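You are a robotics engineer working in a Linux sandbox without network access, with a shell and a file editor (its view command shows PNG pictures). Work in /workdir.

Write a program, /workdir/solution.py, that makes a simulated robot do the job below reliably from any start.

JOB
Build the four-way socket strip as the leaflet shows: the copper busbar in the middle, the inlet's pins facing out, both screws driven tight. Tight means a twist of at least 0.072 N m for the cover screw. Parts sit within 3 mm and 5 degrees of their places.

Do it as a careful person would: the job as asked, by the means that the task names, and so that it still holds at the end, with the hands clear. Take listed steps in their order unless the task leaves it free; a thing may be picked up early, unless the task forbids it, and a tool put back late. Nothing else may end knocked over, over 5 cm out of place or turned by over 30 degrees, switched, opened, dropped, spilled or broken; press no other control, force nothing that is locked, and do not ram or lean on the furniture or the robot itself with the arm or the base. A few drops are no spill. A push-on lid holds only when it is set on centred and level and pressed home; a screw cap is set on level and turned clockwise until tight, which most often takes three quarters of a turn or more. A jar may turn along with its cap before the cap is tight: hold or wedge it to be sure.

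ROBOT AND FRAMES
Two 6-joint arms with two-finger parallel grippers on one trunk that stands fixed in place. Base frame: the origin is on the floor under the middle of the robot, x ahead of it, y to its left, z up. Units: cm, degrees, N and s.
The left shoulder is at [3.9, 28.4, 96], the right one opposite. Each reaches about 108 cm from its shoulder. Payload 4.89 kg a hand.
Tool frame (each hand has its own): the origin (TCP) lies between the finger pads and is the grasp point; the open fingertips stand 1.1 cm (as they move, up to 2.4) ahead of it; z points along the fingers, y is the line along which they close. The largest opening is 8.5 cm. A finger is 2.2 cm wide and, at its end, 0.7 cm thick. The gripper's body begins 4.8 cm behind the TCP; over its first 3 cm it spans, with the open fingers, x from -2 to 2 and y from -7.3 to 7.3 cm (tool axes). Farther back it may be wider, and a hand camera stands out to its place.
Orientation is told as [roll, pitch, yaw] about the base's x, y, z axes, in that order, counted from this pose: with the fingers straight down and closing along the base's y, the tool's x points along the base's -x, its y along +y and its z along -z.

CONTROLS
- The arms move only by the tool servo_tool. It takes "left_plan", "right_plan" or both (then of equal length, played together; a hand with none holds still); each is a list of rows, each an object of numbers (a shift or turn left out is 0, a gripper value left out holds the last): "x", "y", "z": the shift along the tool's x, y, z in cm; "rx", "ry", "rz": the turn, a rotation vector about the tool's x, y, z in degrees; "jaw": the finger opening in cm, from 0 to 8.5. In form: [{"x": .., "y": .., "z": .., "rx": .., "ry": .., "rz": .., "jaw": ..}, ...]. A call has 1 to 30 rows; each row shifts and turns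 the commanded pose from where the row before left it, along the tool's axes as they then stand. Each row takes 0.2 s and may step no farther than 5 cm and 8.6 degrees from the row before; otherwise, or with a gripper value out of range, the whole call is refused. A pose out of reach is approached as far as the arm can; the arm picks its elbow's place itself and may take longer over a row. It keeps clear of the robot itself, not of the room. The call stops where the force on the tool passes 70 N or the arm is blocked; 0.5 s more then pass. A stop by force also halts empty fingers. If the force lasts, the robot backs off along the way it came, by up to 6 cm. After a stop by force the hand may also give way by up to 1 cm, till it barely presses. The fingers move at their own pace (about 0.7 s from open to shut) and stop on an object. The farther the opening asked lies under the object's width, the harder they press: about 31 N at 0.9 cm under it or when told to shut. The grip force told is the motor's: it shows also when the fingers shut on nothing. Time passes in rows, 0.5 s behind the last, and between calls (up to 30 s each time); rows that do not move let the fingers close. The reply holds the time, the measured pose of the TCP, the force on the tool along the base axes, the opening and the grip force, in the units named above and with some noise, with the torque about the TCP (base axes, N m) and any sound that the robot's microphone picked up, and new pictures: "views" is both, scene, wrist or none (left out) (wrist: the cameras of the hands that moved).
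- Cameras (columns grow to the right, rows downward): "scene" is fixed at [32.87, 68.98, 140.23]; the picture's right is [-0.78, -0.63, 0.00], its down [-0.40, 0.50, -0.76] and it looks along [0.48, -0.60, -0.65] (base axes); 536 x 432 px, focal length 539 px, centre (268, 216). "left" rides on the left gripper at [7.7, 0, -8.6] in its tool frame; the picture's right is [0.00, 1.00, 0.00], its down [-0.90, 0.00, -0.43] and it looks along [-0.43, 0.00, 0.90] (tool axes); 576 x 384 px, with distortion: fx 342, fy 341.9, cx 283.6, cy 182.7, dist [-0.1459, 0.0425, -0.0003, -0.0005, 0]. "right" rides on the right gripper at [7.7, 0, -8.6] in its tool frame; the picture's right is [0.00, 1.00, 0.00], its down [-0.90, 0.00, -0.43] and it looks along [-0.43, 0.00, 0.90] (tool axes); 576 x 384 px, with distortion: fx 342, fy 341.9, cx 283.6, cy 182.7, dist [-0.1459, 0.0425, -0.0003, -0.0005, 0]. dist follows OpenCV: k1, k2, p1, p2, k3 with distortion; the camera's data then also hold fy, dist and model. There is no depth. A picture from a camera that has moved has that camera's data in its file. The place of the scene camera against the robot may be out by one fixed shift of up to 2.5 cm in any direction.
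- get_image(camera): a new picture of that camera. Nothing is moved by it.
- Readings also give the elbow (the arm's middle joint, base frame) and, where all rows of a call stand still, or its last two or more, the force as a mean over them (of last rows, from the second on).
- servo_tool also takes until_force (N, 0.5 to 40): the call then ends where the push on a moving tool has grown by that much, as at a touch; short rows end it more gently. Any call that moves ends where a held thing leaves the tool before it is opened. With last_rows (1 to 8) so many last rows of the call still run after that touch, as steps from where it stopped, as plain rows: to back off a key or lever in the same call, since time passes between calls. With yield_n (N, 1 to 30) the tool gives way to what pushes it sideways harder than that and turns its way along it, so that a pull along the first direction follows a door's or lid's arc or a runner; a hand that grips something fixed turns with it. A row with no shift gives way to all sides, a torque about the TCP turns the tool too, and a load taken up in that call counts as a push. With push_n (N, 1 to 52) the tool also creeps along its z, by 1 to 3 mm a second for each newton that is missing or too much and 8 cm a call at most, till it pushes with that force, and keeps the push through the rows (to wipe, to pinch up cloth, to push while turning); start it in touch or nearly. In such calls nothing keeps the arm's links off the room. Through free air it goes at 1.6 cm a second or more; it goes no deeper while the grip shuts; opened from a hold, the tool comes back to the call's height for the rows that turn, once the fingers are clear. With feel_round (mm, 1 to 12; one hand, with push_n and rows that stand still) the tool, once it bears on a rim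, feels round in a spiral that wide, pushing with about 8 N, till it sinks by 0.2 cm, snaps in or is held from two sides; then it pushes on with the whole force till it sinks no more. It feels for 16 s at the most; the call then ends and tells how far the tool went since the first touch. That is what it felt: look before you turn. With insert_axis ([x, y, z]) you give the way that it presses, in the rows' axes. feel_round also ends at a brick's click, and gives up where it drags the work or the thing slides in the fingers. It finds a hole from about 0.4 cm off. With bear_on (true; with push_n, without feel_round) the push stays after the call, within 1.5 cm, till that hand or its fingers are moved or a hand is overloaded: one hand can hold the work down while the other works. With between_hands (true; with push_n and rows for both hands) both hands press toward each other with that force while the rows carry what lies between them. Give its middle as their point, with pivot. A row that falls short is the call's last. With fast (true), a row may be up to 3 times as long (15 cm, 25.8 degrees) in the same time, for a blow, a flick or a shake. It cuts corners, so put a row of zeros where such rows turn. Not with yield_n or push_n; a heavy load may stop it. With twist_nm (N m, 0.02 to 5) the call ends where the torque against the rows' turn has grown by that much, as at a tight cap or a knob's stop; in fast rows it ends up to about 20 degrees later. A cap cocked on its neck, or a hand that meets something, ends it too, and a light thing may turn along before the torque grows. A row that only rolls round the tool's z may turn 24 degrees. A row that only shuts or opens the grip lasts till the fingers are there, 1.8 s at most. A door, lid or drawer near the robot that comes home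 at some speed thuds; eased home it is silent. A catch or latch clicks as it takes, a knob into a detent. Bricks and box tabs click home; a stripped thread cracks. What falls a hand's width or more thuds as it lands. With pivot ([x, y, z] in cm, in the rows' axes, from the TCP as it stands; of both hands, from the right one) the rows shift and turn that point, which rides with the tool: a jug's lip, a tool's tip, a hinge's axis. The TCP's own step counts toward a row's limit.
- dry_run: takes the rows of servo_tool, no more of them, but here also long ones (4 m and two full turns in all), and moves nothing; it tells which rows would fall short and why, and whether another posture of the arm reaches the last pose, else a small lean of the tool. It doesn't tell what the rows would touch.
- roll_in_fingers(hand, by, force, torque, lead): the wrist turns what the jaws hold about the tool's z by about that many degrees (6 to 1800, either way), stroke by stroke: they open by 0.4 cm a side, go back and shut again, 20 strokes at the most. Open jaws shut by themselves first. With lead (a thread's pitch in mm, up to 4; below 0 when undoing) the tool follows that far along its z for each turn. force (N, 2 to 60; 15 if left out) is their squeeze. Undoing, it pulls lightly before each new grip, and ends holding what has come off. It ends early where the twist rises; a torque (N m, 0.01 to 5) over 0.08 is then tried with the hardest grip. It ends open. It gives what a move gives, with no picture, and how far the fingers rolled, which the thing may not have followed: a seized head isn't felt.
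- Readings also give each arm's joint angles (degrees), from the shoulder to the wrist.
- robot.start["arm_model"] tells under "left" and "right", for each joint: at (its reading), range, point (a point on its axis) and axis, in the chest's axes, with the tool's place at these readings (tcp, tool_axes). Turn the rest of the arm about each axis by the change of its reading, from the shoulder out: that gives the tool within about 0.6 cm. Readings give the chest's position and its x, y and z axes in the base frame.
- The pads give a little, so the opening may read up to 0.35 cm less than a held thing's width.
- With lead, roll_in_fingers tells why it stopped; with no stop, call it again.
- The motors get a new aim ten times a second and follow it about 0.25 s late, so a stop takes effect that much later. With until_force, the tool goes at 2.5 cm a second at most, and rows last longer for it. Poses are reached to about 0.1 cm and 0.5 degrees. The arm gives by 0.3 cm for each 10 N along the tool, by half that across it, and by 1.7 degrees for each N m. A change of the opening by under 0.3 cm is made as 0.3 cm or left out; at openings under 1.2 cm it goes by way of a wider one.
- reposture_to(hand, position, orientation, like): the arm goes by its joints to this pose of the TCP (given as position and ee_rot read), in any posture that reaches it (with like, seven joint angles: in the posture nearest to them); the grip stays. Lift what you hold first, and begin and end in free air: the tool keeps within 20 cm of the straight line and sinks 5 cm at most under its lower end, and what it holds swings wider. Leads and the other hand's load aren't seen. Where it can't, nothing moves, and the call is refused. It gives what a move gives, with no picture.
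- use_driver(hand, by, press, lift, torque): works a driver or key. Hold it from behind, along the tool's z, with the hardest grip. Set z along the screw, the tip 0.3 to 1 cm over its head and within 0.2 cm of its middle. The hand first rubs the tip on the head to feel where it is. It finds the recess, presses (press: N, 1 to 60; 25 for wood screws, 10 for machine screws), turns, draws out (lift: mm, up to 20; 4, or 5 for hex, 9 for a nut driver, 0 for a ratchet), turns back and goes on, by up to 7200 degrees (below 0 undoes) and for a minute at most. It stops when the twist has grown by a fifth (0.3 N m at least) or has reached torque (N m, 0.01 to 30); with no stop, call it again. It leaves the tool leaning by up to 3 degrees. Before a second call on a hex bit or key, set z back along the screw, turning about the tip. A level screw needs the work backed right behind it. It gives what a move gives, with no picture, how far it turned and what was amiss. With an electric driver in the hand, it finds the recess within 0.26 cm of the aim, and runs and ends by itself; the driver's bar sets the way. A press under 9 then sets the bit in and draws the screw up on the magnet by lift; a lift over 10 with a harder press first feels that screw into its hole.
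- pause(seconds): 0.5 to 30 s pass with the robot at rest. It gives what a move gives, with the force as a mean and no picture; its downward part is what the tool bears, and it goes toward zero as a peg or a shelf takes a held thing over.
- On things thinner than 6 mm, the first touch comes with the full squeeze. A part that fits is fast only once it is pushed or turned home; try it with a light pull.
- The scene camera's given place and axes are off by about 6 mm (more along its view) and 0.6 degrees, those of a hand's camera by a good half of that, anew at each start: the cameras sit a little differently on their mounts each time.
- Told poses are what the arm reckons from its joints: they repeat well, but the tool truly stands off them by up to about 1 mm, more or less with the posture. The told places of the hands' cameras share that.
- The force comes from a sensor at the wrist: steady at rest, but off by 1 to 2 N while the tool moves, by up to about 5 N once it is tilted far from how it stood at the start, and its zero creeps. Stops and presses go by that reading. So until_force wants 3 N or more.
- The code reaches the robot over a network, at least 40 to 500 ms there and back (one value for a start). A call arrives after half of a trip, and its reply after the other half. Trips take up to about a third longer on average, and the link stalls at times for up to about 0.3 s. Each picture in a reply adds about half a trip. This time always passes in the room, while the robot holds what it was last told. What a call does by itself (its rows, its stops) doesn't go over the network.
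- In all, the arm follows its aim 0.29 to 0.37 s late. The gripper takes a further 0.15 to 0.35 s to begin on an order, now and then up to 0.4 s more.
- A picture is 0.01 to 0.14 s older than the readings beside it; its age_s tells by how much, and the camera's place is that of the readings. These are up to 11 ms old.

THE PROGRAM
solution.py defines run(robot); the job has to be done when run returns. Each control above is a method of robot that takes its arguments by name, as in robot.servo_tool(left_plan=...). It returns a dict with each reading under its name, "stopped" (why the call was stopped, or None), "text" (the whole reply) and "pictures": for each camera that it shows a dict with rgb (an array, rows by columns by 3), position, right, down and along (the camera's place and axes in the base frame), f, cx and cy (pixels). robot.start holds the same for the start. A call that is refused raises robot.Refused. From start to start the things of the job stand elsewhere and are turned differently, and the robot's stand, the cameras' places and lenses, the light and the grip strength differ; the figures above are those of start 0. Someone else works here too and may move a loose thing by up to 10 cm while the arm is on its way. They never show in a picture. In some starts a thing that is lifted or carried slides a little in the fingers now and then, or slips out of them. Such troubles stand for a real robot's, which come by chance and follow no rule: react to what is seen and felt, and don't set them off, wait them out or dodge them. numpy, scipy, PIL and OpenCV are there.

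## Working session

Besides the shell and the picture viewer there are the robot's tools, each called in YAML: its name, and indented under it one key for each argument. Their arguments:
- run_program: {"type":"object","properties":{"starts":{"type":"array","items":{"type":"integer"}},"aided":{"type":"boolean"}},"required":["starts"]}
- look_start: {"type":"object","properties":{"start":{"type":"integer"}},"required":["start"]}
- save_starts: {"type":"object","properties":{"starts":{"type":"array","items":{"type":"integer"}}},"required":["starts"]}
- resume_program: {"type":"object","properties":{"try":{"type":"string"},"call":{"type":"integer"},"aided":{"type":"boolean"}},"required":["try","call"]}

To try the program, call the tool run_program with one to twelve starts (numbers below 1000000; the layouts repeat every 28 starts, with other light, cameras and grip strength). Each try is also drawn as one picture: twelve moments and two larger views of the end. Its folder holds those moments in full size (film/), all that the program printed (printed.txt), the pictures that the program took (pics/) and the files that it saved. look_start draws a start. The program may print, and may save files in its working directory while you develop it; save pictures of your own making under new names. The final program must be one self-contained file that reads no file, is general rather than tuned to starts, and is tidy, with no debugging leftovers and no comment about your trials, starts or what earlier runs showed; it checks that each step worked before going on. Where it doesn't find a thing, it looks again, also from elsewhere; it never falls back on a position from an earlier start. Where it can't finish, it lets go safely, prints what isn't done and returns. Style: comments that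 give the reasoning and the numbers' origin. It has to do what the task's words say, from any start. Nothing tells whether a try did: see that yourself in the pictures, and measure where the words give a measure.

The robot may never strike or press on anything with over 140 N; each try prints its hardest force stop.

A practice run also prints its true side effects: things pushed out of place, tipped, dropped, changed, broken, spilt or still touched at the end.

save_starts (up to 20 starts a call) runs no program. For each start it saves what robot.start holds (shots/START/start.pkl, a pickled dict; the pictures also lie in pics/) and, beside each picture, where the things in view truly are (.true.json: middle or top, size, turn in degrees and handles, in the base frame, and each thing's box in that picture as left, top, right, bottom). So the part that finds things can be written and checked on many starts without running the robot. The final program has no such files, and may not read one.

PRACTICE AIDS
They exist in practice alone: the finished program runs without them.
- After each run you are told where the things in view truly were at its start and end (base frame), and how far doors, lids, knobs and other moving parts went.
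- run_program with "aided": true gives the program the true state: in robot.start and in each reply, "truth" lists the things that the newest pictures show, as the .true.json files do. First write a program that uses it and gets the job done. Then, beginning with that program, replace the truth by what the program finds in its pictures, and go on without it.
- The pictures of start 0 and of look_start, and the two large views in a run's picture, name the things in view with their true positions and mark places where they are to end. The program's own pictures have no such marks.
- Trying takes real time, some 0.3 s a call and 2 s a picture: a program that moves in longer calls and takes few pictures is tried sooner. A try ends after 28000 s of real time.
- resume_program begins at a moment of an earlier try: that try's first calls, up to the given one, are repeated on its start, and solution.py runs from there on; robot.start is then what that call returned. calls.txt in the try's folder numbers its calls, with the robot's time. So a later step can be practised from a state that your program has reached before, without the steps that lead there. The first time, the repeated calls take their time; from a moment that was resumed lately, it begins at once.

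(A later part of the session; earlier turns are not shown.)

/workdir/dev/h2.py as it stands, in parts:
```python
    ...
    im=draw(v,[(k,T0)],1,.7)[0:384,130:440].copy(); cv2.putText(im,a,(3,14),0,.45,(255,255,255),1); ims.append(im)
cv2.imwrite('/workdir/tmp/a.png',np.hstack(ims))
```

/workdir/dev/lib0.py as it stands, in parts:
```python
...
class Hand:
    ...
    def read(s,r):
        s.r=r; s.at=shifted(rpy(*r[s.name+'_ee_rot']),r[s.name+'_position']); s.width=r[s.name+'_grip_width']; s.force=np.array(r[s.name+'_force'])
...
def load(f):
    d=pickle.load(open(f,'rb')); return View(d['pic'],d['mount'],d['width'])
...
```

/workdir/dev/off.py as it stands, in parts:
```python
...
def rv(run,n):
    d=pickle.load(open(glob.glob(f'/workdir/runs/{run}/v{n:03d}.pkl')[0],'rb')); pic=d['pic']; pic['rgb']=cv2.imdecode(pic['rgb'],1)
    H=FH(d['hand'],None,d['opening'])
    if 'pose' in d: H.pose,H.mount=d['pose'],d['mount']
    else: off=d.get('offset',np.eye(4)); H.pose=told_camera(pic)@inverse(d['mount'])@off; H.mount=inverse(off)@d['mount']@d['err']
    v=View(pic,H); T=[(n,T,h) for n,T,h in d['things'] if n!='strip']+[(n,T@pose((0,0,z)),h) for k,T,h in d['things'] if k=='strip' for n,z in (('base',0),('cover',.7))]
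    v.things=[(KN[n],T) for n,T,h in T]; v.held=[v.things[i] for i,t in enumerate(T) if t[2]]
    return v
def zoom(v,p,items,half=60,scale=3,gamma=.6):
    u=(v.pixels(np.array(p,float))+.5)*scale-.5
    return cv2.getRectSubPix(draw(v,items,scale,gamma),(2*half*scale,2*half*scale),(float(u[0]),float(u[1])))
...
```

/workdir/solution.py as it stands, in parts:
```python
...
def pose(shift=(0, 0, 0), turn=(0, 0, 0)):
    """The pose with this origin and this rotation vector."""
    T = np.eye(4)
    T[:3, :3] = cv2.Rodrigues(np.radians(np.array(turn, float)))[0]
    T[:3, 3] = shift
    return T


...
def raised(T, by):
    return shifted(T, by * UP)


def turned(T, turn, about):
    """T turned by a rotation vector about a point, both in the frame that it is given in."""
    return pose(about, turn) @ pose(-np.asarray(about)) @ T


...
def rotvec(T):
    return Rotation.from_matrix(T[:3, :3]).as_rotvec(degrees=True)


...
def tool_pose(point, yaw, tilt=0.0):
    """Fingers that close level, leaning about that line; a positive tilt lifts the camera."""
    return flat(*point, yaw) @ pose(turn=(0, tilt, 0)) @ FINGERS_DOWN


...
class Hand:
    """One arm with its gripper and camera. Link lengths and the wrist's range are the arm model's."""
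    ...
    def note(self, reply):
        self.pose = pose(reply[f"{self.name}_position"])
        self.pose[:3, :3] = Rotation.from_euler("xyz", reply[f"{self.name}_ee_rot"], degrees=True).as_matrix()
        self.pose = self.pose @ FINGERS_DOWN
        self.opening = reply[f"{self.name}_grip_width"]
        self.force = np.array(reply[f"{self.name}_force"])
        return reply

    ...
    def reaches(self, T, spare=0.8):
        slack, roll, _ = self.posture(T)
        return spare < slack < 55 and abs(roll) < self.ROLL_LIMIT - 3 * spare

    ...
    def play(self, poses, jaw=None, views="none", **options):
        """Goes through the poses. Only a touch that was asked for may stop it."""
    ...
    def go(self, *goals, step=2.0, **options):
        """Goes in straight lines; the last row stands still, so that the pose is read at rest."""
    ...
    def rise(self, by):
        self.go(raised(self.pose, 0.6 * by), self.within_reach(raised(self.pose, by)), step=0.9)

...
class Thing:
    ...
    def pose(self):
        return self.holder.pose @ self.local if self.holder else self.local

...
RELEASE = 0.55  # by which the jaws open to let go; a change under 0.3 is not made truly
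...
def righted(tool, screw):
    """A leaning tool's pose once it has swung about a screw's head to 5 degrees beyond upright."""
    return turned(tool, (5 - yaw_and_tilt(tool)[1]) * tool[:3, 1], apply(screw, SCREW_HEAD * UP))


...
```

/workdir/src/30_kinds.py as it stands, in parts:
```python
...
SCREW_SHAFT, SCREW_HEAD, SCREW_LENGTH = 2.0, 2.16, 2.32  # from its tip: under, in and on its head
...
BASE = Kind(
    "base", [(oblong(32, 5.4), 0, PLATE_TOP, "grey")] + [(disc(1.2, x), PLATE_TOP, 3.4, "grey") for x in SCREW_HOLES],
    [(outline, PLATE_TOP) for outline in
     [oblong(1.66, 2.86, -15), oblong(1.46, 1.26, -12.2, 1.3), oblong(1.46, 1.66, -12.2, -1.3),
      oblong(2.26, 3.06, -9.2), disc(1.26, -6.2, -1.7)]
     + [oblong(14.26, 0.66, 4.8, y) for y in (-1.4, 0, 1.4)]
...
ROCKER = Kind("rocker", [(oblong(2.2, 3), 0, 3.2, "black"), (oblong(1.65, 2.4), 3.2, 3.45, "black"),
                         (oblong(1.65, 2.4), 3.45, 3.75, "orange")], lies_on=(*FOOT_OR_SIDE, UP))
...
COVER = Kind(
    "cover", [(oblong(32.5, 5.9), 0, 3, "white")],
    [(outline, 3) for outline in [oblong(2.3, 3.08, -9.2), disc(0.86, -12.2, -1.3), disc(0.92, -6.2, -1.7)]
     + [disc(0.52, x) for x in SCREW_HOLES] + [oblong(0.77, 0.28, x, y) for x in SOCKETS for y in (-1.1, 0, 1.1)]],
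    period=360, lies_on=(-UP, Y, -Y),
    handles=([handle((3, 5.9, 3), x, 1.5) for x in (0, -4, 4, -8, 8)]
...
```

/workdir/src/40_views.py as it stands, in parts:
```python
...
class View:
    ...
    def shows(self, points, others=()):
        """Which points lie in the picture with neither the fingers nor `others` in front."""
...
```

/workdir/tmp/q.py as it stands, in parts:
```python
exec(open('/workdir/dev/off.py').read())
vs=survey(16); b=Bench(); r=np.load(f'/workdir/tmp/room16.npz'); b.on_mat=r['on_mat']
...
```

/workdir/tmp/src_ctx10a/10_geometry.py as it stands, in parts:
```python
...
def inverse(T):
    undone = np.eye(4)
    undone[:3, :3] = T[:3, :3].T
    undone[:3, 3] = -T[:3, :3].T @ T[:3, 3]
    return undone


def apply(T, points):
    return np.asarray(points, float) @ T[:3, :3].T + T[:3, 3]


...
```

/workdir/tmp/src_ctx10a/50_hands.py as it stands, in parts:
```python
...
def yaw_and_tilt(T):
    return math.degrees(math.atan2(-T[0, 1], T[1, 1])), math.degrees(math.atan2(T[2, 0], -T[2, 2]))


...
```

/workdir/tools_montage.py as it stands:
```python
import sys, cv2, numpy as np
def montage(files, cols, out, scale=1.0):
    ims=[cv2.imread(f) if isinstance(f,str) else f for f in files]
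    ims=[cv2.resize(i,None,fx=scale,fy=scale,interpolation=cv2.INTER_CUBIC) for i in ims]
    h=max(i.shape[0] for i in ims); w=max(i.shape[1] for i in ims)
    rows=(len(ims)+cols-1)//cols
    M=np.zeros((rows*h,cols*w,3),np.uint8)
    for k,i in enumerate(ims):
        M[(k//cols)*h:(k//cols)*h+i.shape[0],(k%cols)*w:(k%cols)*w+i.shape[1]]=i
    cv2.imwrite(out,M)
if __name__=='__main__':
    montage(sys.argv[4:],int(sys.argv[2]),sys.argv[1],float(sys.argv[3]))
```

```bash
cd /workdir && grep -n "rocker" runs/041_start82/log.txt | cut -c1-200; awk '/=== step 17/{f=1} /=== step 18/{f=0} f' runs/041_start82/log.txt | cut -c1-170
```

```text
192:1215s c438 p114 plan rocker right tool[0.0, 0.0, 3.34] open 5.0 goal[82.1, -16.0, 77.7] yt[-93.0, -0.0]
193:1221s c440 p115 confirm rocker 0.45 [-0.07 0.00 0.00 | 0.0 -0.0 0.4] 0.45 0.45
194:1229s c444 p115 gripped rocker 2.99 3.00 [-0.01 -0.03 0.05 | 0.1 -0.0 0.0]
195:1235s c447 p116 held rocker 0.73 [-0.09 -0.04 -0.00 | -0.0 0.0 -0.0]
197:1241s c450 p117 held rocker 0.68 [-0.00 -0.00 0.13 | -0.0 0.0 -0.0]
202:1270s c460 p120 inspect rocker 0.52 [-0.08 0.04 -0.01 | 0.4 0.7 0.6] True 0.52 0.52
220:1335s c484 p127 inspect rocker 0.54 [-0.04 0.06 -0.06 | 1.1 0.2 0.5] True 0.54 0.54
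1270s c460 p120 === step 17
1270s c460 p120 move base right tool[-0.0, -0.0, 2.27] open 7.4 goal[77.0, -11.0, 76.3] yt[-93.0, 0.0] True
1282s c463 p121 confirm base 0.73 [0.05 -0.01 0.00 | -0.0 -0.0 0.1] 0.73 0.73
1291s c467 p121 gripped base 5.41 5.40 [0.02 -0.02 -0.03 | 0.1 0.3 -0.3]
1335s c484 p127 confirm base 0.62 [0.01 -0.03 -0.00 | 0.0 0.0 -0.2] 0.62 0.62
1335s c484 p127 inspect insert 0.75 [-0.03 0.04 -0.08 | 0.6 -0.2 -0.1] True 0.75 0.75
1335s c484 p127 inspect insert 0.74 [0.04 -0.03 -0.07 | -0.6 -0.3 0.2] True 0.74 0.74
1335s c484 p127 inspect insert 0.72 [-0.00 -0.01 -0.07 | 0.6 0.6 -0.1] True 0.72 0.72
1335s c484 p127 inspect insert 0.75 [0.02 -0.03 -0.08 | -0.2 -0.6 -0.4] True 0.75 0.75
1335s c484 p127 inspect shutter 0.85 [-0.06 -0.00 -0.06 | 0.2 1.1 0.1] True 0.85 0.85
1335s c484 p127 inspect shutter 0.87 [0.00 -0.02 -0.06 | -0.0 -0.9 0.7] True 0.87 0.87
1335s c484 p127 inspect shutter 0.85 [-0.03 0.06 -0.06 | 0.2 -0.2 0.0] True 0.85 0.85
1335s c484 p127 inspect shutter 0.87 [0.02 0.02 -0.08 | 0.6 0.1 0.2] True 0.87 0.87
1335s c484 p127 inspect surge block 0.69 [0.04 -0.05 -0.05 | -0.1 -0.5 0.1] True 0.69 0.69
1335s c484 p127 inspect cutout 0.70 [0.07 0.05 -0.08 | 0.5 -1.2 0.8] True 0.70 0.70
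1335s c484 p127 inspect pilot lens 0.54 [0.01 -0.04 -0.06 | -1.0 1.3 6.2] True 0.53 0.54
1335s c484 p127 inspect inlet 0.86 [-0.01 -0.06 -0.06 | -1.1 1.1 0.2] True 0.86 0.85
1335s c484 p127 inspect rocker 0.54 [-0.04 0.06 -0.06 | 1.1 0.2 0.5] True 0.54 0.54
1335s c484 p127 plan cover right tool[0.12, 0.0, 2.88] open 7.9 goal[77.0, -10.9, 77.6] yt[87.0, 10.0]
1345s c486 p128 confirm cover 0.96 [0.03 0.08 -0.00 | -0.0 -0.0 0.0] 0.96 0.96
1354s c490 p128 gripped cover 5.88 5.90 [0.02 -0.00 -0.00 | -0.4 0.1 -0.2]
1366s c494 p129 held cover 0.93 [-0.02 -0.01 0.02 | 0.0 -0.0 -0.0]
1366s c494 p129 confirm base 0.58 [-0.01 0.02 -0.00 | -0.0 -0.0 0.2] 0.58 0.58
1382s c501 p129 settled [0.00 -0.00 -0.06 | -0.2 -0.0 0.0]
1387s c502 p129 touch gap -0.05 [0.02 -0.02 0.05 | 0.0 -0.1 0.2] [0.6, 0.1, 3.0]
1407s c510 p132 inspect cover 0.95 [0.00 0.00 -0.06 | 0.1 0.1 -0.0] True 0.95 0.95
```

```bash
cd /workdir && export OMP_NUM_THREADS=1 OPENBLAS_NUM_THREADS=1; awk '/=== step 18/{f=1} f' runs/041_start82/log.txt | cut -c1-150 | grep -v "plan\|held\|settled"; cat > dev/k4.py <<'E'
exec(open('/workdir/dev/off.py').read())
run=sys.argv[1]; ims=[]
for n in map(int,sys.argv[2:]):
    v=rv(run,n); R=[T for k,T in v.things if k is ROCKER][0]; oth=[(k,T) for k,T in v.things if k is not ROCKER]
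    p=apply(R,(0,0,3.5))
    if not v.shows(p[None])[0]: continue
    im=zoom(v,p,[(k,T) for k,T in v.things if k in (ROCKER,COVER)] ,45,3,.7); cv2.putText(im,str(n),(3,14),0,.5,(255,0,0),1); ims.append(im)
W=5
while len(ims)%W: ims.append(ims[0]*0)
cv2.imwrite('/workdir/tmp/a.png',np.vstack([np.hstack(ims[i:i+W]) for i in range(0,len(ims),W)]))
E
python3 dev/k4.py 041_start82 $(seq 124 152)
```

```text
1407s c510 p132 === step 18
1407s c510 p132 move screw right tool[-2.0, -0.0, 2.36] open 2.9 goal[66.5, -14.1, 76.4] yt[120.0, -0.0] False
1418s c513 p133 confirm screw 0.67 [0.01 0.14 0.13 | 2.0 0.0 -0.2] 0.61 0.67
1427s c517 p133 gripped screw 0.88 0.85 [0.01 0.08 0.02 | -0.0 0.0 -0.2]
1439s c521 p133 set down 0.03
1448s c525 p134 confirm screw 0.51 [-0.00 0.11 -0.01 | 5.0 -0.0 -0.5] 0.50 0.51
1456s c529 p134 gripped screw 0.88 0.85 [0.02 0.00 0.05 | 0.0 -0.1 -0.1]
1467s c532 p135 confirm base 0.74 [-0.02 0.07 -0.00 | -0.0 -0.0 0.1] 0.74 0.74
1472s c535 p136 confirm base 0.78 [0.03 0.02 -0.00 | -0.0 -0.0 0.1] 0.78 0.78
1486s c540 p136 touch gap -0.11 [0.03 0.02 0.11 | -0.1 0.1 0.1] [1.6, 1.0, 2.0]
1490s c541 p136 swung [2.8, -2.5, 0.2] [-0.04, -0.02, 0.05] [0.03, 0.02, 2.05]
1492s c542 p136 on thread [-0.02, -0.03, -0.31] [0.4, -2.7, 1.0]
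1516s c550 p139 confirm base 0.33 [0.02 -0.14 -0.00 | 0.0 -0.0 -1.8] 0.29 0.33
1516s c550 p139 head [0.12, 0.06, 0.46] 0.70
1516s c550 p139 === step 19
1516s c550 p139 move screw right tool[-2.19, -0.0, 2.49] open 2.9 goal[68.4, -14.0, 76.6] yt[-120.0, 15.0] False
1527s c553 p140 confirm screw 0.61 [-0.00 0.10 -0.04 | -4.1 -0.0 0.4] 0.55 0.61
1536s c557 p140 gripped screw 0.92 0.85 [0.02 -0.05 0.03 | 0.1 -0.4 -0.3]
1549s c561 p140 set down 0.00
1558s c565 p141 confirm screw 0.67 [-0.01 -0.18 -0.09 | -2.0 0.0 0.2] 0.57 0.67
1567s c569 p141 gripped screw 0.88 0.85 [0.06 -0.02 0.04 | 0.0 -0.0 0.1]
1575s c572 p142 confirm base 0.84 [0.05 0.18 0.00 | -0.0 0.0 0.8] 0.60 0.84
1581s c575 p143 confirm base 0.77 [0.04 0.01 -0.00 | 0.0 0.0 -0.1] 0.77 0.77
1595s c581 p143 touch gap 0.71 [-0.32 -0.05 -0.63 | 0.0 -0.2 0.2] [0.4, 1.7, 3.7]
1600s c583 p143 peck [1.4, 0.0] [0.19, 0.01, 0.44]
1606s c585 p143 peck [-1.4, -0.0] [-0.2, 0.06, 0.73]
1612s c587 p143 peck [0.7, 1.21] [0.07, 0.1, 0.41]
1619s c589 p143 peck [0.7, -1.21] [0.12, -0.11, -0.12]
1623s c590 p143 swung [1.6, -1.9, 0.7] [0.01, 0.03, 0.05] [-0.08, -0.13, 2.03]
1626s c591 p143 on thread [-0.04, 0.09, -0.71] [0.7, -0.8, 1.1]
1647s c599 p146 confirm base 0.92 [0.04 0.01 -0.00 | 0.0 0.0 0.2] 0.92 0.92
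1647s c599 p146 head [0.06, -0.12, 0.46] 0.73
1647s c599 p146 === step 20
1653s c601 p147 confirm screwdriver's block 0.63 [-0.06 0.01 -0.00 | 0.0 0.0 -0.0] 0.63 0.63
1661s c605 p147 gripped screwdriver 2.24 2.22 [0.04 0.05 0.05 | -0.1 -0.0 -0.1]
1668s c608 p148 confirm base 0.92 [-0.01 0.08 -0.00 | -0.0 -0.0 -0.0] 0.92 0.92
1675s c610 p148 head touched 0.56
1738s c615 p148    >> turned: 619.0
1738s c615 p148 drove 619.00 0.85 2.24
1790s c616 p148    >> turned: 907.0
1790s c616 p148 drove 907.00 0.72 2.24
1842s c617 p148    >> turned: 749.0
1842s c617 p148    >> stopped: the twist has grown
1842s c617 p148 drove 749.00 -0.08 2.24
1850s c618 p148    >> turned: 2.0
1850s c618 p148    >> stopped: the twist has grown
1850s c618 p148 drove 2.00 -0.08 2.24
1852s c619 p148 === step 21
1856s c621 p149 confirm base 0.96 [0.00 -0.04 -0.00 | 0.0 0.0 -0.3] 0.96 0.96
1863s c623 p149 head touched 0.59
1938s c630 p149    >> turned: 0.0
1938s c630 p149    >> stopped: the bit has found no recess
1938s c630 p149 drove 0.00 0.53 2.24
1944s c633 p150 confirm base 0.96 [0.01 -0.02 -0.00 | 0.0 0.0 0.0] 0.96 0.96
1951s c635 p150 head touched 0.63
2002s c637 p150    >> turned: 529.0
2002s c637 p150 drove 529.00 0.83 2.24
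2047s c638 p150    >> turned: 725.0
2047s c638 p150 drove 725.00 0.77 2.24
2096s c639 p150    >> turned: 725.0
2096s c639 p150 drove 725.00 0.41 2.24
2108s c640 p150    >> turned: 166.0
2108s c640 p150    >> stopped: the twist has grown
2108s c640 p150 drove 166.00 -0.06 2.24
2121s c641 p150    >> turned: 2.0
2121s c641 p150    >> stopped: the twist has grown
2121s c641 p150 drove 2.00 -0.07 2.24
2123s c642 p150 === step 22
2128s c644 p151 confirm screwdriver's block 0.84 [0.00 -0.03 -0.00 | -0.0 0.0 0.6] 0.84 0.84
2133s c647 p152 confirm screwdriver's block 0.83 [0.01 0.02 -0.00 | -0.0 0.0 -0.1] 0.83 0.83
2159s c654 p152 touch gap 0.02 [-0.02 -0.04 -0.02 | -0.0 -0.0 -0.1] [0.7, -0.1, 0.8]
2182s c662 p155 confirm screwdriver's block 0.67 [-0.05 0.04 0.00 | 0.0 -0.0 -0.5] 0.67 0.67
2182s c662 p155 inspect screwdriver 0.51 [-0.02 -0.03 0.03 | -0.0 0.0 0.9] True 0.51 0.51
```

View /workdir/tmp/a.png

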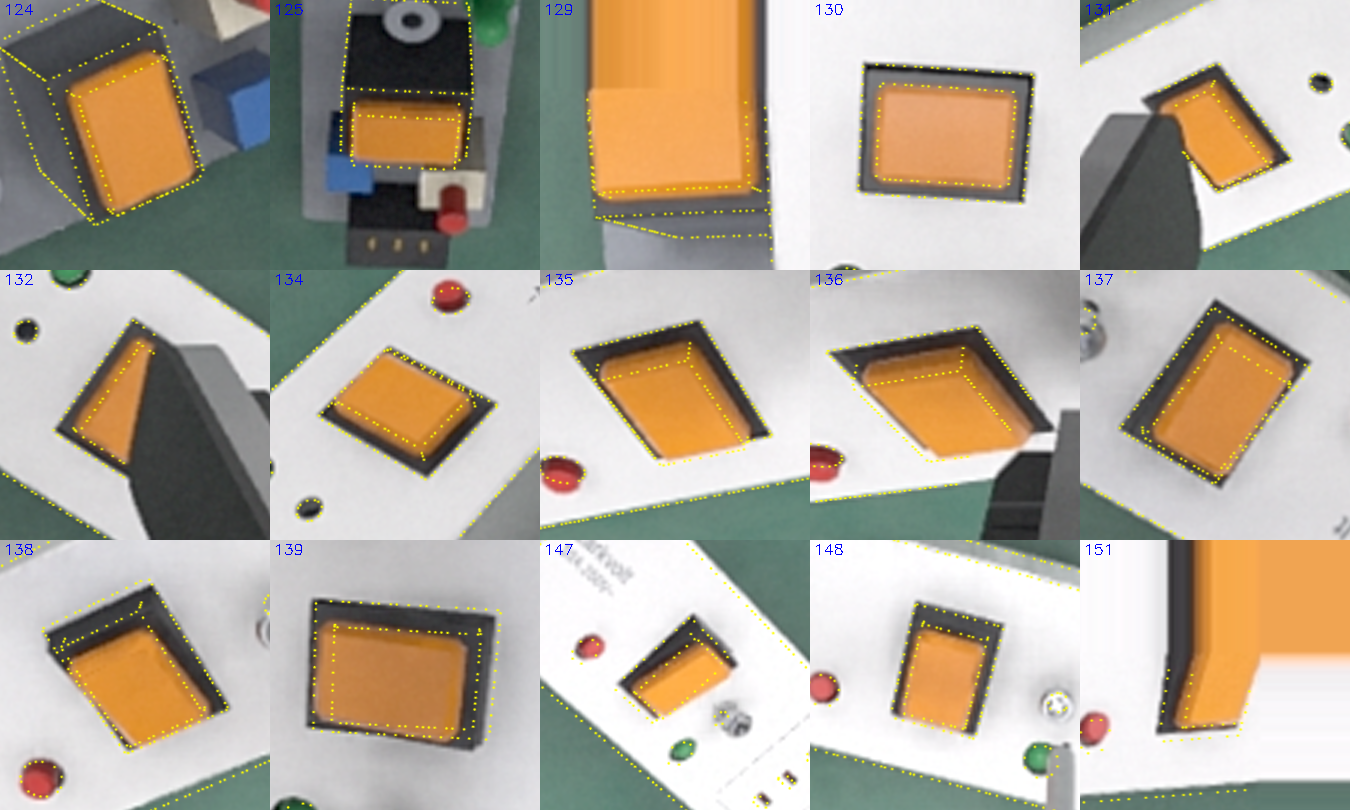

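```bash
cd /workdir && export OMP_NUM_THREADS=1 OPENBLAS_NUM_THREADS=1; cat > dev/k5.py <<'E'
exec(open('/workdir/dev/off.py').read())
import re
for r in sorted(glob.glob(f'/workdir/runs/{sys.argv[1]}_start*')):
    L=open(r+'/log.txt').read().split('\n'); run=r.split('/')[-1]
    for i,l in enumerate(L):
        if ' swung ' in l:
            p=int(l.split()[2][1:]); v=rv(run,p); B=[T for k,T in v.things if k is BASE][0]; S=v.held[0][1]
            rel=inverse(B)@v.tool; s=inverse(B)@S; head=apply(inverse(v.tool)@S,SCREW_HEAD*UP)
            pk=0
            while 'peck' in L[i-1-pk]: pk+=1
            nxt=[x for x in L[i:i+6] if 'confirm base' in x or ' head ' in x]
            print(run[-2:],v.hand.name[0],'x',round(s[0,3]),'yt',np.round(yaw_and_tilt(rel)),'head',np.round(head,2),'pecks',pk,'F',l.split('swung ')[1].split(']')[0],'thread',L[i+1].split('thread ')[1].split(']')[0].split(',')[-1],'|',' '.join(x.split(' ',4)[4][:48] for x in nxt).replace('base ',''))
E
python3 dev/k5.py 041
```

```text
57 r x -6 yt [178. -30.] head [-0.91  0.04  1.98] pecks 2 F [-1.6, 2.8, -1.4 thread  -0.89 | 0.67 [0.02 0.00 -0.00 | 0.0 -0.0 0.1] 0.67  [-0.0, -0.06, 0.22] 0.68
57 r x 15 yt [-19. -29.] head [-0.83  0.02  2.1 ] pecks 5 F [-0.1, -4.0, -1.3 thread  -0.6 | 0.86 [-0.04 -0.05 -0.00 | 0.0 0.0 0.1] 0.86 [-0.06, -0.06, 0.34] 0.75
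58 r x -6 yt [-179.  -29.] head [-0.8  -0.    2.14] pecks 0 F [-1.1, 2.0, -0.4 thread  -0.7 | 0.66 [-0.00 -0.06 -0.00 | 0.0 -0.0 0.2] 0.6 [-0.0, -0.0, 0.22] 0.65
58 r x 15 yt [161. -30.] head [-0.79  0.03  2.15] pecks 7 F [-0.6, 1.7, -0.6 thread  -0.5 | 0.72 [-0.04 -0.02 -0.00 | 0.0 0.0 0.1] 0.72 [0.06, 0.12, 0.46] 0.73
60 r x -6 yt [178. -30.] head [-0.81  0.03  2.13] pecks 2 F [-2.2, 1.7, 0.5 thread  -0.66 | 0.86 [0.13 0.05 -0.00 | -0.0 -0.0 -0.1] 0.8 [-0.0, -0.06, 0.4] 0.63
60 r x 15 yt [-22. -29.] head [-0.87  0.05  2.05] pecks 2 F [-1.8, -2.2, 0.0 thread  -0.67 | 0.95 [-0.11 0.01 0.00 | 0.0 -0.0 -0.2] 0.95 [-0.0, -0.06, 0.4] 0.71
63 r x -6 yt [179. -29.] head [-0.8   0.01  2.13] pecks 2 F [1.6, 3.9, -0.1 thread  -0.65 | 0.70 [0.24 -0.02 -0.00 | 0.0 -0.0 -0.4] 0.7 [-0.0, -0.0, 0.34] 0.70
63 r x 15 yt [-18. -30.] head [-0.85  0.01  2.07] pecks 0 F [0.3, -2.2, 0.9 thread  -0.75 | 0.85 [-0.06 -0.06 -0.00 | -0.0 0.0 0.1] 0.8 [-0.06, -0.06, 0.28] 0.74
64 r x -6 yt [-142.  -30.] head [-0.8  -0.02  2.14] pecks 0 F [-1.3, 1.5, -0.1 thread  -0.62 | 0.79 [0.15 -0.05 -0.00 | -0.0 -0.0 -0.6] 0. [0.06, -0.0, 0.34] 0.78
64 r x 15 yt [-162.  -29.] head [-0.8  -0.01  2.15] pecks 1 F [-1.7, 1.0, -0.7 thread  -0.62 | 0.91 [-0.06 -0.01 -0.00 | -0.0 0.0 -0.1] 0. [0.12, -0.0, 0.34] 0.74
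66 l x -6 yt [-106.  -29.] head [-0.83 -0.03  2.1 ] pecks 0 F [1.6, -2.0, 0.4 thread  -0.72 | 0.84 [0.06 -0.44 -0.00 | 0.0 -0.0 -4.6] 0.1 [-0.06, -0.06, 0.46] 0.75
66 r x 15 yt [-128.  -30.] head [-0.83 -0.01  2.1 ] pecks 4 F [1.1, -2.1, 0.1 thread  -0.5 | 0.86 [-0.03 -0.11 -0.00 | 0.0 0.0 1.1] 0.86 [0.06, -0.12, 0.28] 0.73
69 l x -6 yt [179. -29.] head [-0.82  0.01  2.12] pecks 4 F [-1.7, 0.5, -0.8 thread  -0.57 | 0.81 [0.09 0.14 -0.00 | -0.0 0.0 -0.1] 0.81 [-0.0, 0.06, 0.34] 0.80
69 r x 15 yt [145. -29.] head [-0.85 -0.01  2.08] pecks 3 F [0.5, 0.9, -0.6 thread  -0.65 | 0.77 [0.01 -0.01 -0.00 | 0.0 0.0 -0.5] 0.77 [0.06, 0.06, 0.34] 0.74
72 r x -6 yt [-129.  -29.] head [-0.83  0.03  2.1 ] pecks 4 F [-1.4, 1.7, -0.4 thread  -0.45 | 0.66 [-0.07 0.22 -0.00 | -0.0 -0.0 -1.1] 0. [-0.0, 0.06, 0.34] 0.78
72 r x 15 yt [-111.  -30.] head [-0.83  0.04  2.11] pecks 4 F [-1.8, 1.4, -0.4 thread  -0.04 | 0.64 [0.03 0.29 -0.00 | 0.0 0.0 1.3] 0.20 0 [-0.0, -0.06, 0.4] 0.81
79 r x -6 yt [-177.  -29.] head [-0.82 -0.02  2.11] pecks 0 F [-1.1, -2.4, -0.4 thread  -0.52 | 0.79 [0.07 -0.13 -0.00 | 0.0 -0.0 0.1] 0.79 [-0.0, -0.0, 0.28] 0.77
79 r x 15 yt [ 19. -29.] head [-0.8  -0.01  2.14] pecks 2 F [-0.3, 1.2, 0.9 thread  -0.51 | 0.94 [-0.02 -0.04 -0.00 | 0.0 0.0 -0.2] 0.9 [-0.06, -0.0, 0.28] 0.61
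82 r x -6 yt [-105.  -29.] head [-0.81 -0.04  2.13] pecks 0 F [2.8, -2.5, 0.2 thread  -0.31 | 0.33 [0.02 -0.14 -0.00 | 0.0 -0.0 -1.8] 0.2 [0.12, 0.06, 0.46] 0.70
82 r x 15 yt [-163.  -29.] head [-0.81 -0.01  2.13] pecks 4 F [1.6, -1.9, 0.7 thread  -0.71 | 0.92 [0.04 0.01 -0.00 | 0.0 0.0 0.2] 0.92 0 [0.06, -0.12, 0.46] 0.73
```

```bash
cd /workdir && cat dev/e13.py | head -60; sed -n 536,545p runs/041_start82/calls.txt | cut -c1-260
```

```text
import pickle
def run(robot):
    st = robot.start; robot.start = pickle.load(open('/workdir/shots/0/start.pkl', 'rb'))
    h = Hand(robot, 'right'); h.note(st); log = open('log.txt', 'w')
    d = pickle.load(open('/workdir/runs/026_start45/v156.pkl', 'rb')); local = inverse(d['pose']) @ [T for n, T, held in d['things'] if held][0]
    def show(k, tag, r):
        t = {t['name']: t for t in r['truth']}
        print(k, tag, h.opening, r['right_force'], r['right_moment'], *[(n[6:9], t[n]['centre'], t[n]['tilt']) for n in ('strip base', 'strip cover', 'cover screw')], (r['stopped'] or '')[:20], *[l for l in r['text'].split('\n') if 'heard' in l], file=log, flush=True)
        return t
    show(0, 'look', h.play([h.pose], views='wrist'))
    head = apply(h.pose @ local, 2.16 * UP); print('head in tool', apply(local, 2.16 * UP), tip_reach(0.87))
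    def swing(to, head, T0):
        goal = turned(T0, (to - yaw_and_tilt(T0)[1]) * T0[:3, 1], head); a = yaw_and_tilt(h.pose)[1]
        n = max(1, math.ceil(abs(to - a) / 2))
        poses = [turned(T0, (x - yaw_and_tilt(T0)[1]) * T0[:3, 1], head) for x in np.linspace(a, to, n + 1)[1:]]
        return h.play(poses + poses[-1:])
    T0 = h.pose
    swing(6, head, T0); swing(3, head, T0)
    z = h.pose[2, 3]; r = h.go(raised(h.pose, -1.2), step=0.08, until_force=4); show(0, f'down {z - h.pose[2, 3]:.2f}', r)
    t = show(0, 'open', h.play([h.pose], jaw=h.opening + 0.6))
    rng = np.random.default_rng(5); c = lambda t, n: np.array(t[n]['centre'])
    for k in range(1, 29):
        yaw = 126 if k < 3 else [90, 40, 0, -20, 150, 175, 110][k // 4 % 7] + rng.uniform(-8, 8)
        head = c(t, 'cover screw') + 1.0 * UP
        T0 = tool_pose(head, yaw, 0) @ pose((0.85, 0, -2.0))
        if not h.reaches(turned(T0, -29 * T0[:3, 1], head), 0.3): print('skip', round(yaw), end=' '); continue
        h.go(raised(h.pose, 1.5), raised(T0, 1.5), T0, jaw=1.8, step=0.7)
        b = show(k, 'grip', h.play([h.pose], jaw=0))
        if abs(h.opening - 0.87) > 0.15: print(k, 'opening', h.opening); break
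        lift = rng.uniform(0.66, 0.85); h.go(raised(h.pose, lift)); head = head + lift * UP + rng.normal(0, 0.04, 3); T0 = h.pose
        try:
            t1 = show(k, 'away', swing(-29, head, T0)); t2 = show(k, 'back', swing(5, head, T0))
            z = h.pose[2, 3]; r = h.go(raised(h.pose, -1.3), step=0.1, until_force=4); t3 = show(k, f'down {z - h.pose[2, 3]:.2f}', r)
            t = show(k, 'open', h.play([h.pose], jaw=h.opening + 0.6))
        except Setback as e: print(k, e); break
        print(f"{yaw:.0f}:{t2['cover screw']['tilt']}/{c(t3, 'cover screw')[2]}/{length(c(t, 'strip base') - c(b, 'strip base')):.1f}", end=' ')
        if abs(c(t, 'cover screw')[2] - 77.4) > 0.15 or abs(c(t, 'strip cover')[2] - 76.2) > 0.15: print('BAD', t['cover screw']['centre'], t['cover screw']['tilt']); break
536 1474.2 s servo_tool
537 1476.3 s servo_tool
538 1478.3 s servo_tool
539 1480.4 s servo_tool
540 1485.8 s servo_tool
541 1490.4 s servo_tool
542 1492.4 s servo_tool
543 1493.8 s servo_tool
544 1496.7 s servo_tool
545 1502.2 s servo_tool
```

```bash
cd /workdir && cat > dev/e16.py <<'E'

import pickle
def run(robot):
    st = robot.start; robot.start = pickle.load(open('/workdir/shots/0/start.pkl', 'rb'))
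    h = Hand(robot, 'right'); h.note(st); log = open('log.txt', 'w')
    d = pickle.load(open('/workdir/runs/041_start82/v136.pkl', 'rb')); local = inverse(d['pose']) @ [T for n, T, held in d['things'] if held][0]
    def show(tag, r):
        t = {t['name']: t for t in r['truth']}
        if tag == 'look': print(t['cover screw'], file=log)
        print(tag, np.round(h.pose[:3, 3], 2), h.opening, r['right_force'], r['right_moment'], *[(n[:9], t[n]['centre'], t[n].get('tilt'), t[n].get('yaw', t[n].get('turn'))) for n in ('strip cover', 'rocker unit', 'cover screw') if n in t], (r['stopped'] or '')[:20], *[l for l in r['text'].split('\n') if 'heard' in l], file=log, flush=True)
        return t
    show('look', h.play([h.pose], views='wrist'))
    start = h.pose; screw = h.pose @ local
    head = apply(screw, SCREW_HEAD * UP); swing = rotvec(righted(start, screw) @ inverse(start))
    for a in range(3):
        show('swing', h.play([turned(start, share * swing, head) for share in [*np.linspace(a / 3, (a + 1) / 3, 7)[1:], (a + 1) / 3]], views='wrist'))
    show('down', h.go(raised(h.pose, -1.3), step=0.1, until_force=4, views='wrist'))
    show('open', h.play([h.pose], jaw=h.opening + RELEASE, views='wrist'))
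    h.rise(3)
    show('up', h.play([h.pose], views='wrist'))
E
cat src/*.py dev/e16.py > solution.py
```

```text
(no output)
```

resume_program:
  try: "041_start82"
  call: 540
  aided: true

```text
start 82: the program crashed; ended at 1487 s after 1 calls; force stops 0; side effects: way cover is still touched; way screw0 is still touched; picture: runs/042_start82/film.png
truly, at the start (base frame, cm): strip base middle [82.6, -6.9, 75.7], turned 87.0 degrees; brass busbar middle [63.3, 28.8, 74.8], turned 87.0 degrees; copper busbar middle [76.4, 22.3, 75.2], turned -87.0 degrees; brass busbar middle [89.0, 17.1, 74.8], turned 173.0 degrees; socket insert middle [89.2, 39.0, 75.1], turned -40.0 degrees; safety shutter middle [70.5, -21.3, 74.5], turned -67.0 degrees; socket insert middle [72.1, -8.0, 75.1], turned 22.0 degrees; safety shutter middle [78.8, -30.4, 74.5], turned -115.0 degrees; socket insert middle [68.7, 40.6, 75.1], turned -137.0 degrees; safety shutter middle [107.0, -30.9, 74.5], turned -67.0 degrees; socket insert middle [93.1, 26.8, 75.1], turned -2.0 degrees; safety shutter middle [65.6, -36.2, 74.5], turned -66.0 degrees; power inlet middle [72.9, -41.1, 75.2], turned -114.0 degrees; overload cutout middle [74.3, -54.0, 75.8], turned 178.0 degrees; surge block middle [66.2, 0.2, 75.1], turned 37.0 degrees; rocker unit middle [74.3, -15.0, 75.9], turned 92.0 degrees
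truly, at the end (base frame, cm): strip base middle [77.0, -11.0, 75.7], turned 87.0 degrees; brass busbar middle [78.7, -6.2, 75.2], turned 87.0 degrees; copper busbar middle [77.3, -6.1, 75.2], turned -93.0 degrees; brass busbar middle [75.9, -6.1, 75.2], turned 87.0 degrees; socket insert middle [76.9, -12.8, 75.5], turned -93.0 degrees; safety shutter middle [77.6, 0.4, 76.9], turned -93.0 degrees; socket insert middle [77.7, 0.4, 75.5], turned 86.0 degrees; safety shutter middle [77.4, -4.0, 76.9], turned -93.0 degrees; socket insert middle [77.2, -8.4, 75.5], turned -93.0 degrees; socket insert middle [77.4, -4.0, 75.5], turned -93.0 degrees; overload cutout middle [77.7, -23.3, 76.2], turned -93.0 degrees; surge block middle [75.0, -23.1, 75.5], turned 87.0 degrees; rocker unit middle [76.5, -20.1, 76.3], turned 87.0 degrees; pilot lens middle [78.4, -17.2, 76.2], turned 52.0 degrees; strip cover middle [77.0, -11.0, 76.2], turned 87.0 degrees; cover screw middle [76.6, -17.1, 78.0], turned 147.0 degrees
Traceback (most recent call last):
  File "solution.py", line 1968, in run
    show('look', h.play([h.pose], views='wrist'))
    ~~~~^^^^^^^^^^^^^^^^^^^^^^^^^^^^^^^^^^^^^^^^^
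  File "solution.py", line 1965, in show
    if tag == 'look': print(t['cover screw'], file=log)
                            ~^^^^^^^^^^^^^^^
KeyError: 'cover screw'
```

```bash
cd /workdir; sed -i "s/if tag == 'look': print(t\['cover screw'\], file=log)/if tag == 'look': print(r['truth'][0], [x['name'] for x in r['truth']], file=log)/; s/for n in ('strip cover', 'rocker unit'/for n in ('strip base', 'strip cover', 'rocker unit'/" dev/e16.py; cat src/*.py dev/e16.py > solution.py
```

```text
(no output)
```

resume_program:
  try: "041_start82"
  call: 540
  aided: true

```text
start 82: the program ran to its end; ended at 1501 s after 8 calls; force stops 0; side effects: none; picture: runs/043_start82/film.png
truly, at the start (base frame, cm): strip base middle [82.6, -6.9, 75.7], turned 87.0 degrees; brass busbar middle [63.3, 28.8, 74.8], turned 87.0 degrees; copper busbar middle [76.4, 22.3, 75.2], turned -87.0 degrees; brass busbar middle [89.0, 17.1, 74.8], turned 173.0 degrees; socket insert middle [89.2, 39.0, 75.1], turned -40.0 degrees; safety shutter middle [70.5, -21.3, 74.5], turned -67.0 degrees; socket insert middle [72.1, -8.0, 75.1], turned 22.0 degrees; safety shutter middle [78.8, -30.4, 74.5], turned -115.0 degrees; socket insert middle [68.7, 40.6, 75.1], turned -137.0 degrees; safety shutter middle [107.0, -30.9, 74.5], turned -67.0 degrees; socket insert middle [93.1, 26.8, 75.1], turned -2.0 degrees; safety shutter middle [65.6, -36.2, 74.5], turned -66.0 degrees; power inlet middle [72.9, -41.1, 75.2], turned -114.0 degrees; overload cutout middle [74.3, -54.0, 75.8], turned 178.0 degrees; surge block middle [66.2, 0.2, 75.1], turned 37.0 degrees; rocker unit middle [74.3, -15.0, 75.9], turned 92.0 degrees
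truly, at the end (base frame, cm): strip base middle [76.8, -10.9, 75.7], turned 86.0 degrees; safety shutter middle [77.3, -4.0, 76.9], turned -94.0 degrees; safety shutter middle [76.7, -12.8, 76.9], turned 86.0 degrees; safety shutter middle [77.0, -8.3, 76.9], turned -93.0 degrees; overload cutout middle [77.3, -23.2, 76.2], turned -94.0 degrees; rocker unit middle [76.2, -20.1, 76.3], turned 86.0 degrees; pilot lens middle [78.1, -17.2, 76.2], turned 52.0 degrees; strip cover middle [76.8, -11.0, 76.2], turned 86.0 degrees; cover screw middle [76.4, -17.1, 77.4], turned 75.0 degrees; screw holder middle [92.8, -33.0, 74.8], turned -90.0 degrees; cross screwdriver middle [81.4, -42.7, 81.9], turned -86.0 degrees; screwdriver holder middle [81.4, -42.7, 76.7], turned -86.0 degrees; leaflet middle [114.9, -4.1, 87.3], turned -84.0 degrees; bar holder middle [72.8, 22.1, 74.5], turned -87.0 degrees
```

```bash
cd /workdir && cat runs/043_start82/log.txt | cut -c1-420
```

```text
{'name': 'strip base', 'centre': [77.0, -11.0, 75.7], 'size': [32.0, 5.4, 3.4], 'yaw': 87.0, 'tilt': 0, 'foot_top_z': [74.0, 77.4]} ['strip base', 'overload cutout', 'rocker unit', 'pilot lens', 'strip cover', 'cover screw', 'screw holder', 'screwdriver holder', 'cross screwdriver', 'bar holder', 'leaflet']
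look [ 75.   -16.68  80.43] 0.88 [1.3, 0.3, 1.8] [-0.07, 0.23, -0.06] ('strip bas', [77.0, -11.0, 75.7], 0, 87.0) ('strip cov', [77.0, -11.0, 76.2], 0, 87.0) ('rocker un', [76.5, -20.1, 76.3], 0, 87.0) ('cover scr', [76.6, -17.1, 78.0], 0, 147.0) 
swing [ 75.3  -16.78  80.75] 0.88 [3.8, -0.4, -0.6] [-0.18, 0.13, -0.08] ('strip bas', [77.0, -11.0, 75.7], 0, 87.0) ('strip cov', [77.0, -11.0, 76.2], 0, 87.0) ('rocker un', [76.4, -20.1, 76.3], 0, 87.0) ('cover scr', [76.6, -17.1, 78.1], 3, 146.0) 
swing [ 75.63 -16.9   81.01] 0.88 [3.5, -1.9, 1.3] [-0.04, 0.06, -0.01] ('strip bas', [76.9, -11.0, 75.7], 0, 86.0) ('strip cov', [76.9, -11.0, 76.2], 0, 86.0) ('rocker un', [76.4, -20.1, 76.3], 0, 86.0) ('cover scr', [76.5, -17.1, 78.1], 4, 146.0) 
swing [ 76.08 -17.04  81.17] 0.88 [1.9, -1.4, 0.7] [-0.03, -0.13, -0.01] ('strip bas', [76.8, -10.9, 75.7], 0, 86.0) ('strip cov', [76.9, -11.0, 76.2], 0, 86.0) ('rocker un', [76.2, -20.1, 76.3], 0, 86.0) ('cover scr', [76.5, -17.1, 78.1], 9, 146.0) 
down [ 76.08 -17.06  80.9 ] 0.88 [0.1, -0.5, 1.0] [0.01, -0.04, -0.01] ('strip bas', [76.8, -10.9, 75.7], 0, 86.0) ('strip cov', [76.9, -11.0, 76.2], 0, 86.0) ('rocker un', [76.2, -20.1, 76.3], 0, 86.0) ('cover scr', [76.5, -17.1, 77.8], 9, 146.0) stopped in row 7 (ri
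open [ 76.14 -16.98  80.87] 1.39 [-0.1, -0.2, 0.9] [0.02, -0.02, -0.01] ('strip bas', [76.8, -10.9, 75.7], 0, 86.0) ('strip cov', [76.8, -11.0, 76.2], 0, 86.0) ('rocker un', [76.2, -20.1, 76.3], 0, 86.0) ('cover scr', [76.4, -17.1, 77.4], 0, 75.0) 
up [ 76.12 -16.98  83.85] 1.39 [0.4, -0.1, 0.8] [0.02, 0.07, -0.02] ('strip bas', [76.8, -10.9, 75.7], 0, 86.0) ('strip cov', [76.8, -11.0, 76.2], 0, 86.0) ('rocker un', [76.2, -20.1, 76.3], 0, 86.0) ('cover scr', [76.4, -17.1, 77.4], 0, 75.0) 
```

```bash
cd /workdir && cat > dev/e17.py <<'E'

import pickle
def run(robot):
    st = robot.start; robot.start = pickle.load(open('/workdir/shots/0/start.pkl', 'rb'))
    h = Hand(robot, 'right'); h.note(st); log = open('log.txt', 'w')
    d = pickle.load(open('/workdir/runs/041_start82/v136.pkl', 'rb')); local = inverse(d['pose']) @ [T for n, T, held in d['things'] if held][0]
    def show(k, tag, r):
        t = {t['name']: t for t in r['truth']}
        print(k, tag, h.opening, r['right_force'], *[(n[:9], t[n]['centre'], t[n].get('tilt'), t[n].get('yaw')) for n in ('strip cover', 'rocker unit', 'cover screw') if n in t], (r['stopped'] or '')[:20], *[l for l in r['text'].split('\n') if 'heard' in l], file=log, flush=True)
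        return t
    head = apply(h.pose @ local, 2.16 * UP)
    def swing(tos, head, T0, views='wrist'):
        a = yaw_and_tilt(h.pose)[1]; poses = []
        for to in tos:
            n = max(1, math.ceil(abs(to - a) / 2))
            poses += [turned(T0, (x - yaw_and_tilt(T0)[1]) * T0[:3, 1], head) for x in [*np.linspace(a, to, n + 1)[1:], to]]; a = to
        return h.play(poses, views=views)
    show(0, 'back', swing([8, 2], head, h.pose))
    z = h.pose[2, 3]; r = h.go(raised(h.pose, -1.3), step=0.1, until_force=4, views='wrist'); show(0, f'down {z - h.pose[2, 3]:.2f}', r)
    t = show(0, 'open', h.play([h.pose], jaw=h.opening + 0.6, views='wrist'))
    rng = np.random.default_rng(5); c = lambda t, n: np.array(t[n]['centre'])
    for k in range(1, 25):
        yaw = [-18, -45, -90, -20][k // 3 % 4] + rng.uniform(-8, 8); tos = [[5], [8, 2], [10, 1]][k % 3]
        head = c(t, 'cover screw') + 1.0 * UP
        T0 = tool_pose(head, yaw, 0) @ pose((0.82, 0, -2.1))
        if not h.reaches(turned(T0, 10 * T0[:3, 1], head), 0.3): print('skip', round(yaw), end=' '); continue
        h.go(raised(h.pose, 1.5), raised(T0, 1.5), T0, jaw=1.8, step=0.7)
        h.play([h.pose], jaw=0); b = t
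        if abs(h.opening - 0.87) > 0.15: print(k, 'opening', h.opening); break
        lift = rng.uniform(0.62, 0.78); h.go(raised(h.pose, lift)); head = head + lift * UP + rng.normal(0, 0.04, 3); T0 = h.pose
        try:
            swing([-29], head, T0, 'none'); t2 = show(k, f'back {tos}', swing(tos, head, T0))
            z = h.pose[2, 3]; r = h.go(raised(h.pose, -1.3), step=0.1, until_force=4, views='wrist'); t3 = show(k, f'down {z - h.pose[2, 3]:.2f}', r)
            t = show(k, 'open', h.play([h.pose], jaw=h.opening + 0.6, views='wrist'))
        except Setback as e: print(k, e); break
        print(f"{tos}{yaw:.0f}:{t2['cover screw']['tilt']}/{c(t3, 'cover screw')[2]}/{t3['cover screw']['tilt']}/{t3['strip cover']['yaw'] - t2['strip cover']['yaw']:.0f},{t['strip cover']['yaw'] - t3['strip cover']['yaw']:.0f}", end=' ')
        if abs(c(t, 'cover screw')[2] - 77.4) > 0.15 or abs(c(t, 'strip cover')[2] - 76.2) > 0.15 or c(t, 'rocker unit')[2] > 76.35: print('BAD', t['cover screw']['centre'], t['cover screw']['tilt'], c(t, 'rocker unit')); break
E
cat src/*.py dev/e17.py > solution.py
```

```text
(no output)
```

resume_program:
  try: "041_start82"
  call: 540
  aided: true

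```text
start 82: the program ran to its end; ended at 1515 s after 10 calls; force stops 0; side effects: none; picture: runs/044_start82/film.png
truly, at the start (base frame, cm): strip base middle [82.6, -6.9, 75.7], turned 87.0 degrees; brass busbar middle [63.3, 28.8, 74.8], turned 87.0 degrees; copper busbar middle [76.4, 22.3, 75.2], turned -87.0 degrees; brass busbar middle [89.0, 17.1, 74.8], turned 173.0 degrees; socket insert middle [89.2, 39.0, 75.1], turned -40.0 degrees; safety shutter middle [70.5, -21.3, 74.5], turned -67.0 degrees; socket insert middle [72.1, -8.0, 75.1], turned 22.0 degrees; safety shutter middle [78.8, -30.4, 74.5], turned -115.0 degrees; socket insert middle [68.7, 40.6, 75.1], turned -137.0 degrees; safety shutter middle [107.0, -30.9, 74.5], turned -67.0 degrees; socket insert middle [93.1, 26.8, 75.1], turned -2.0 degrees; safety shutter middle [65.6, -36.2, 74.5], turned -66.0 degrees; power inlet middle [72.9, -41.1, 75.2], turned -114.0 degrees; overload cutout middle [74.3, -54.0, 75.8], turned 178.0 degrees; surge block middle [66.2, 0.2, 75.1], turned 37.0 degrees; rocker unit middle [74.3, -15.0, 75.9], turned 92.0 degrees
truly, at the end (base frame, cm): strip base middle [78.3, -10.7, 75.7], turned 89.0 degrees; safety shutter middle [79.1, -3.7, 77.1], turned -90.0 degrees; safety shutter middle [78.3, -12.5, 76.9], turned 89.0 degrees; socket insert middle [78.4, -3.7, 75.5], turned -91.0 degrees; safety shutter middle [78.9, -8.1, 77.1], turned -92.0 degrees; rocker unit middle [77.9, -19.8, 77.0], turned 90.0 degrees; pilot lens middle [79.8, -17.0, 76.2], turned 56.0 degrees; strip cover middle [78.1, -10.6, 76.3], turned 89.0 degrees; cover screw middle [76.7, -16.9, 78.1], turned 87.0 degrees; screw holder middle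 [92.8, -33.0, 74.8], turned -90.0 degrees; screwdriver holder middle [81.4, -42.7, 76.7], turned -86.0 degrees; cross screwdriver middle [81.4, -42.7, 81.9], turned -86.0 degrees; bar holder middle [72.8, 22.1, 74.5], turned -87.0 degrees; leaflet middle [114.9, -4.1, 87.3], turned -84.0 degrees
[8, 2]-13:9/77.8/9/0,2 BAD [76.7, -16.9, 78.1] 89 [ 77.9 -19.8  77. ]
```

```bash
cd /workdir && cat runs/044_start82/log.txt | cut -c1-300
```

```text
0 back 0.88 [-1.7, -1.4, 0.6] ('strip cov', [76.9, -11.0, 76.2], 0, 86.0) ('rocker un', [76.3, -20.1, 76.3], 0, 86.0) ('cover scr', [76.5, -17.1, 78.1], 1, 146.0) 
0 down 0.63 0.88 [0.4, -0.2, 1.0] ('strip cov', [77.0, -10.9, 76.2], 0, 86.0) ('rocker un', [76.4, -20.1, 76.3], 0, 87.0) ('cover scr', [76.6, -17.1, 77.4], 0, 146.0) stopped in row 11 (r
0 open 1.48 [0.5, -0.2, 0.9] ('strip cov', [77.0, -10.9, 76.2], 0, 86.0) ('rocker un', [76.4, -20.0, 76.3], 0, 87.0) ('cover scr', [76.6, -17.1, 77.4], 0, 146.0) 
1 back [8, 2] 0.88 [0.5, -0.9, 0.7] ('strip cov', [77.1, -11.0, 76.2], 0, 87.0) ('rocker un', [76.7, -20.2, 76.3], 0, 87.0) ('cover scr', [76.7, -17.2, 78.1], 9, 143.0) 
1 down 0.32 0.88 [1.0, -0.4, 1.4] ('strip cov', [77.1, -11.0, 76.2], 0, 87.0) ('rocker un', [76.7, -20.2, 76.3], 0, 87.0) ('cover scr', [76.7, -17.2, 77.8], 9, 143.0) stopped in row 7 (ri
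1 open 1.48 [0.4, -0.5, 0.9] ('strip cov', [78.1, -10.6, 76.3], 8, 89.0) ('rocker un', [77.9, -19.8, 77.0], 10, 90.0) ('cover scr', [76.7, -16.9, 78.1], 89, 87.0) 
```

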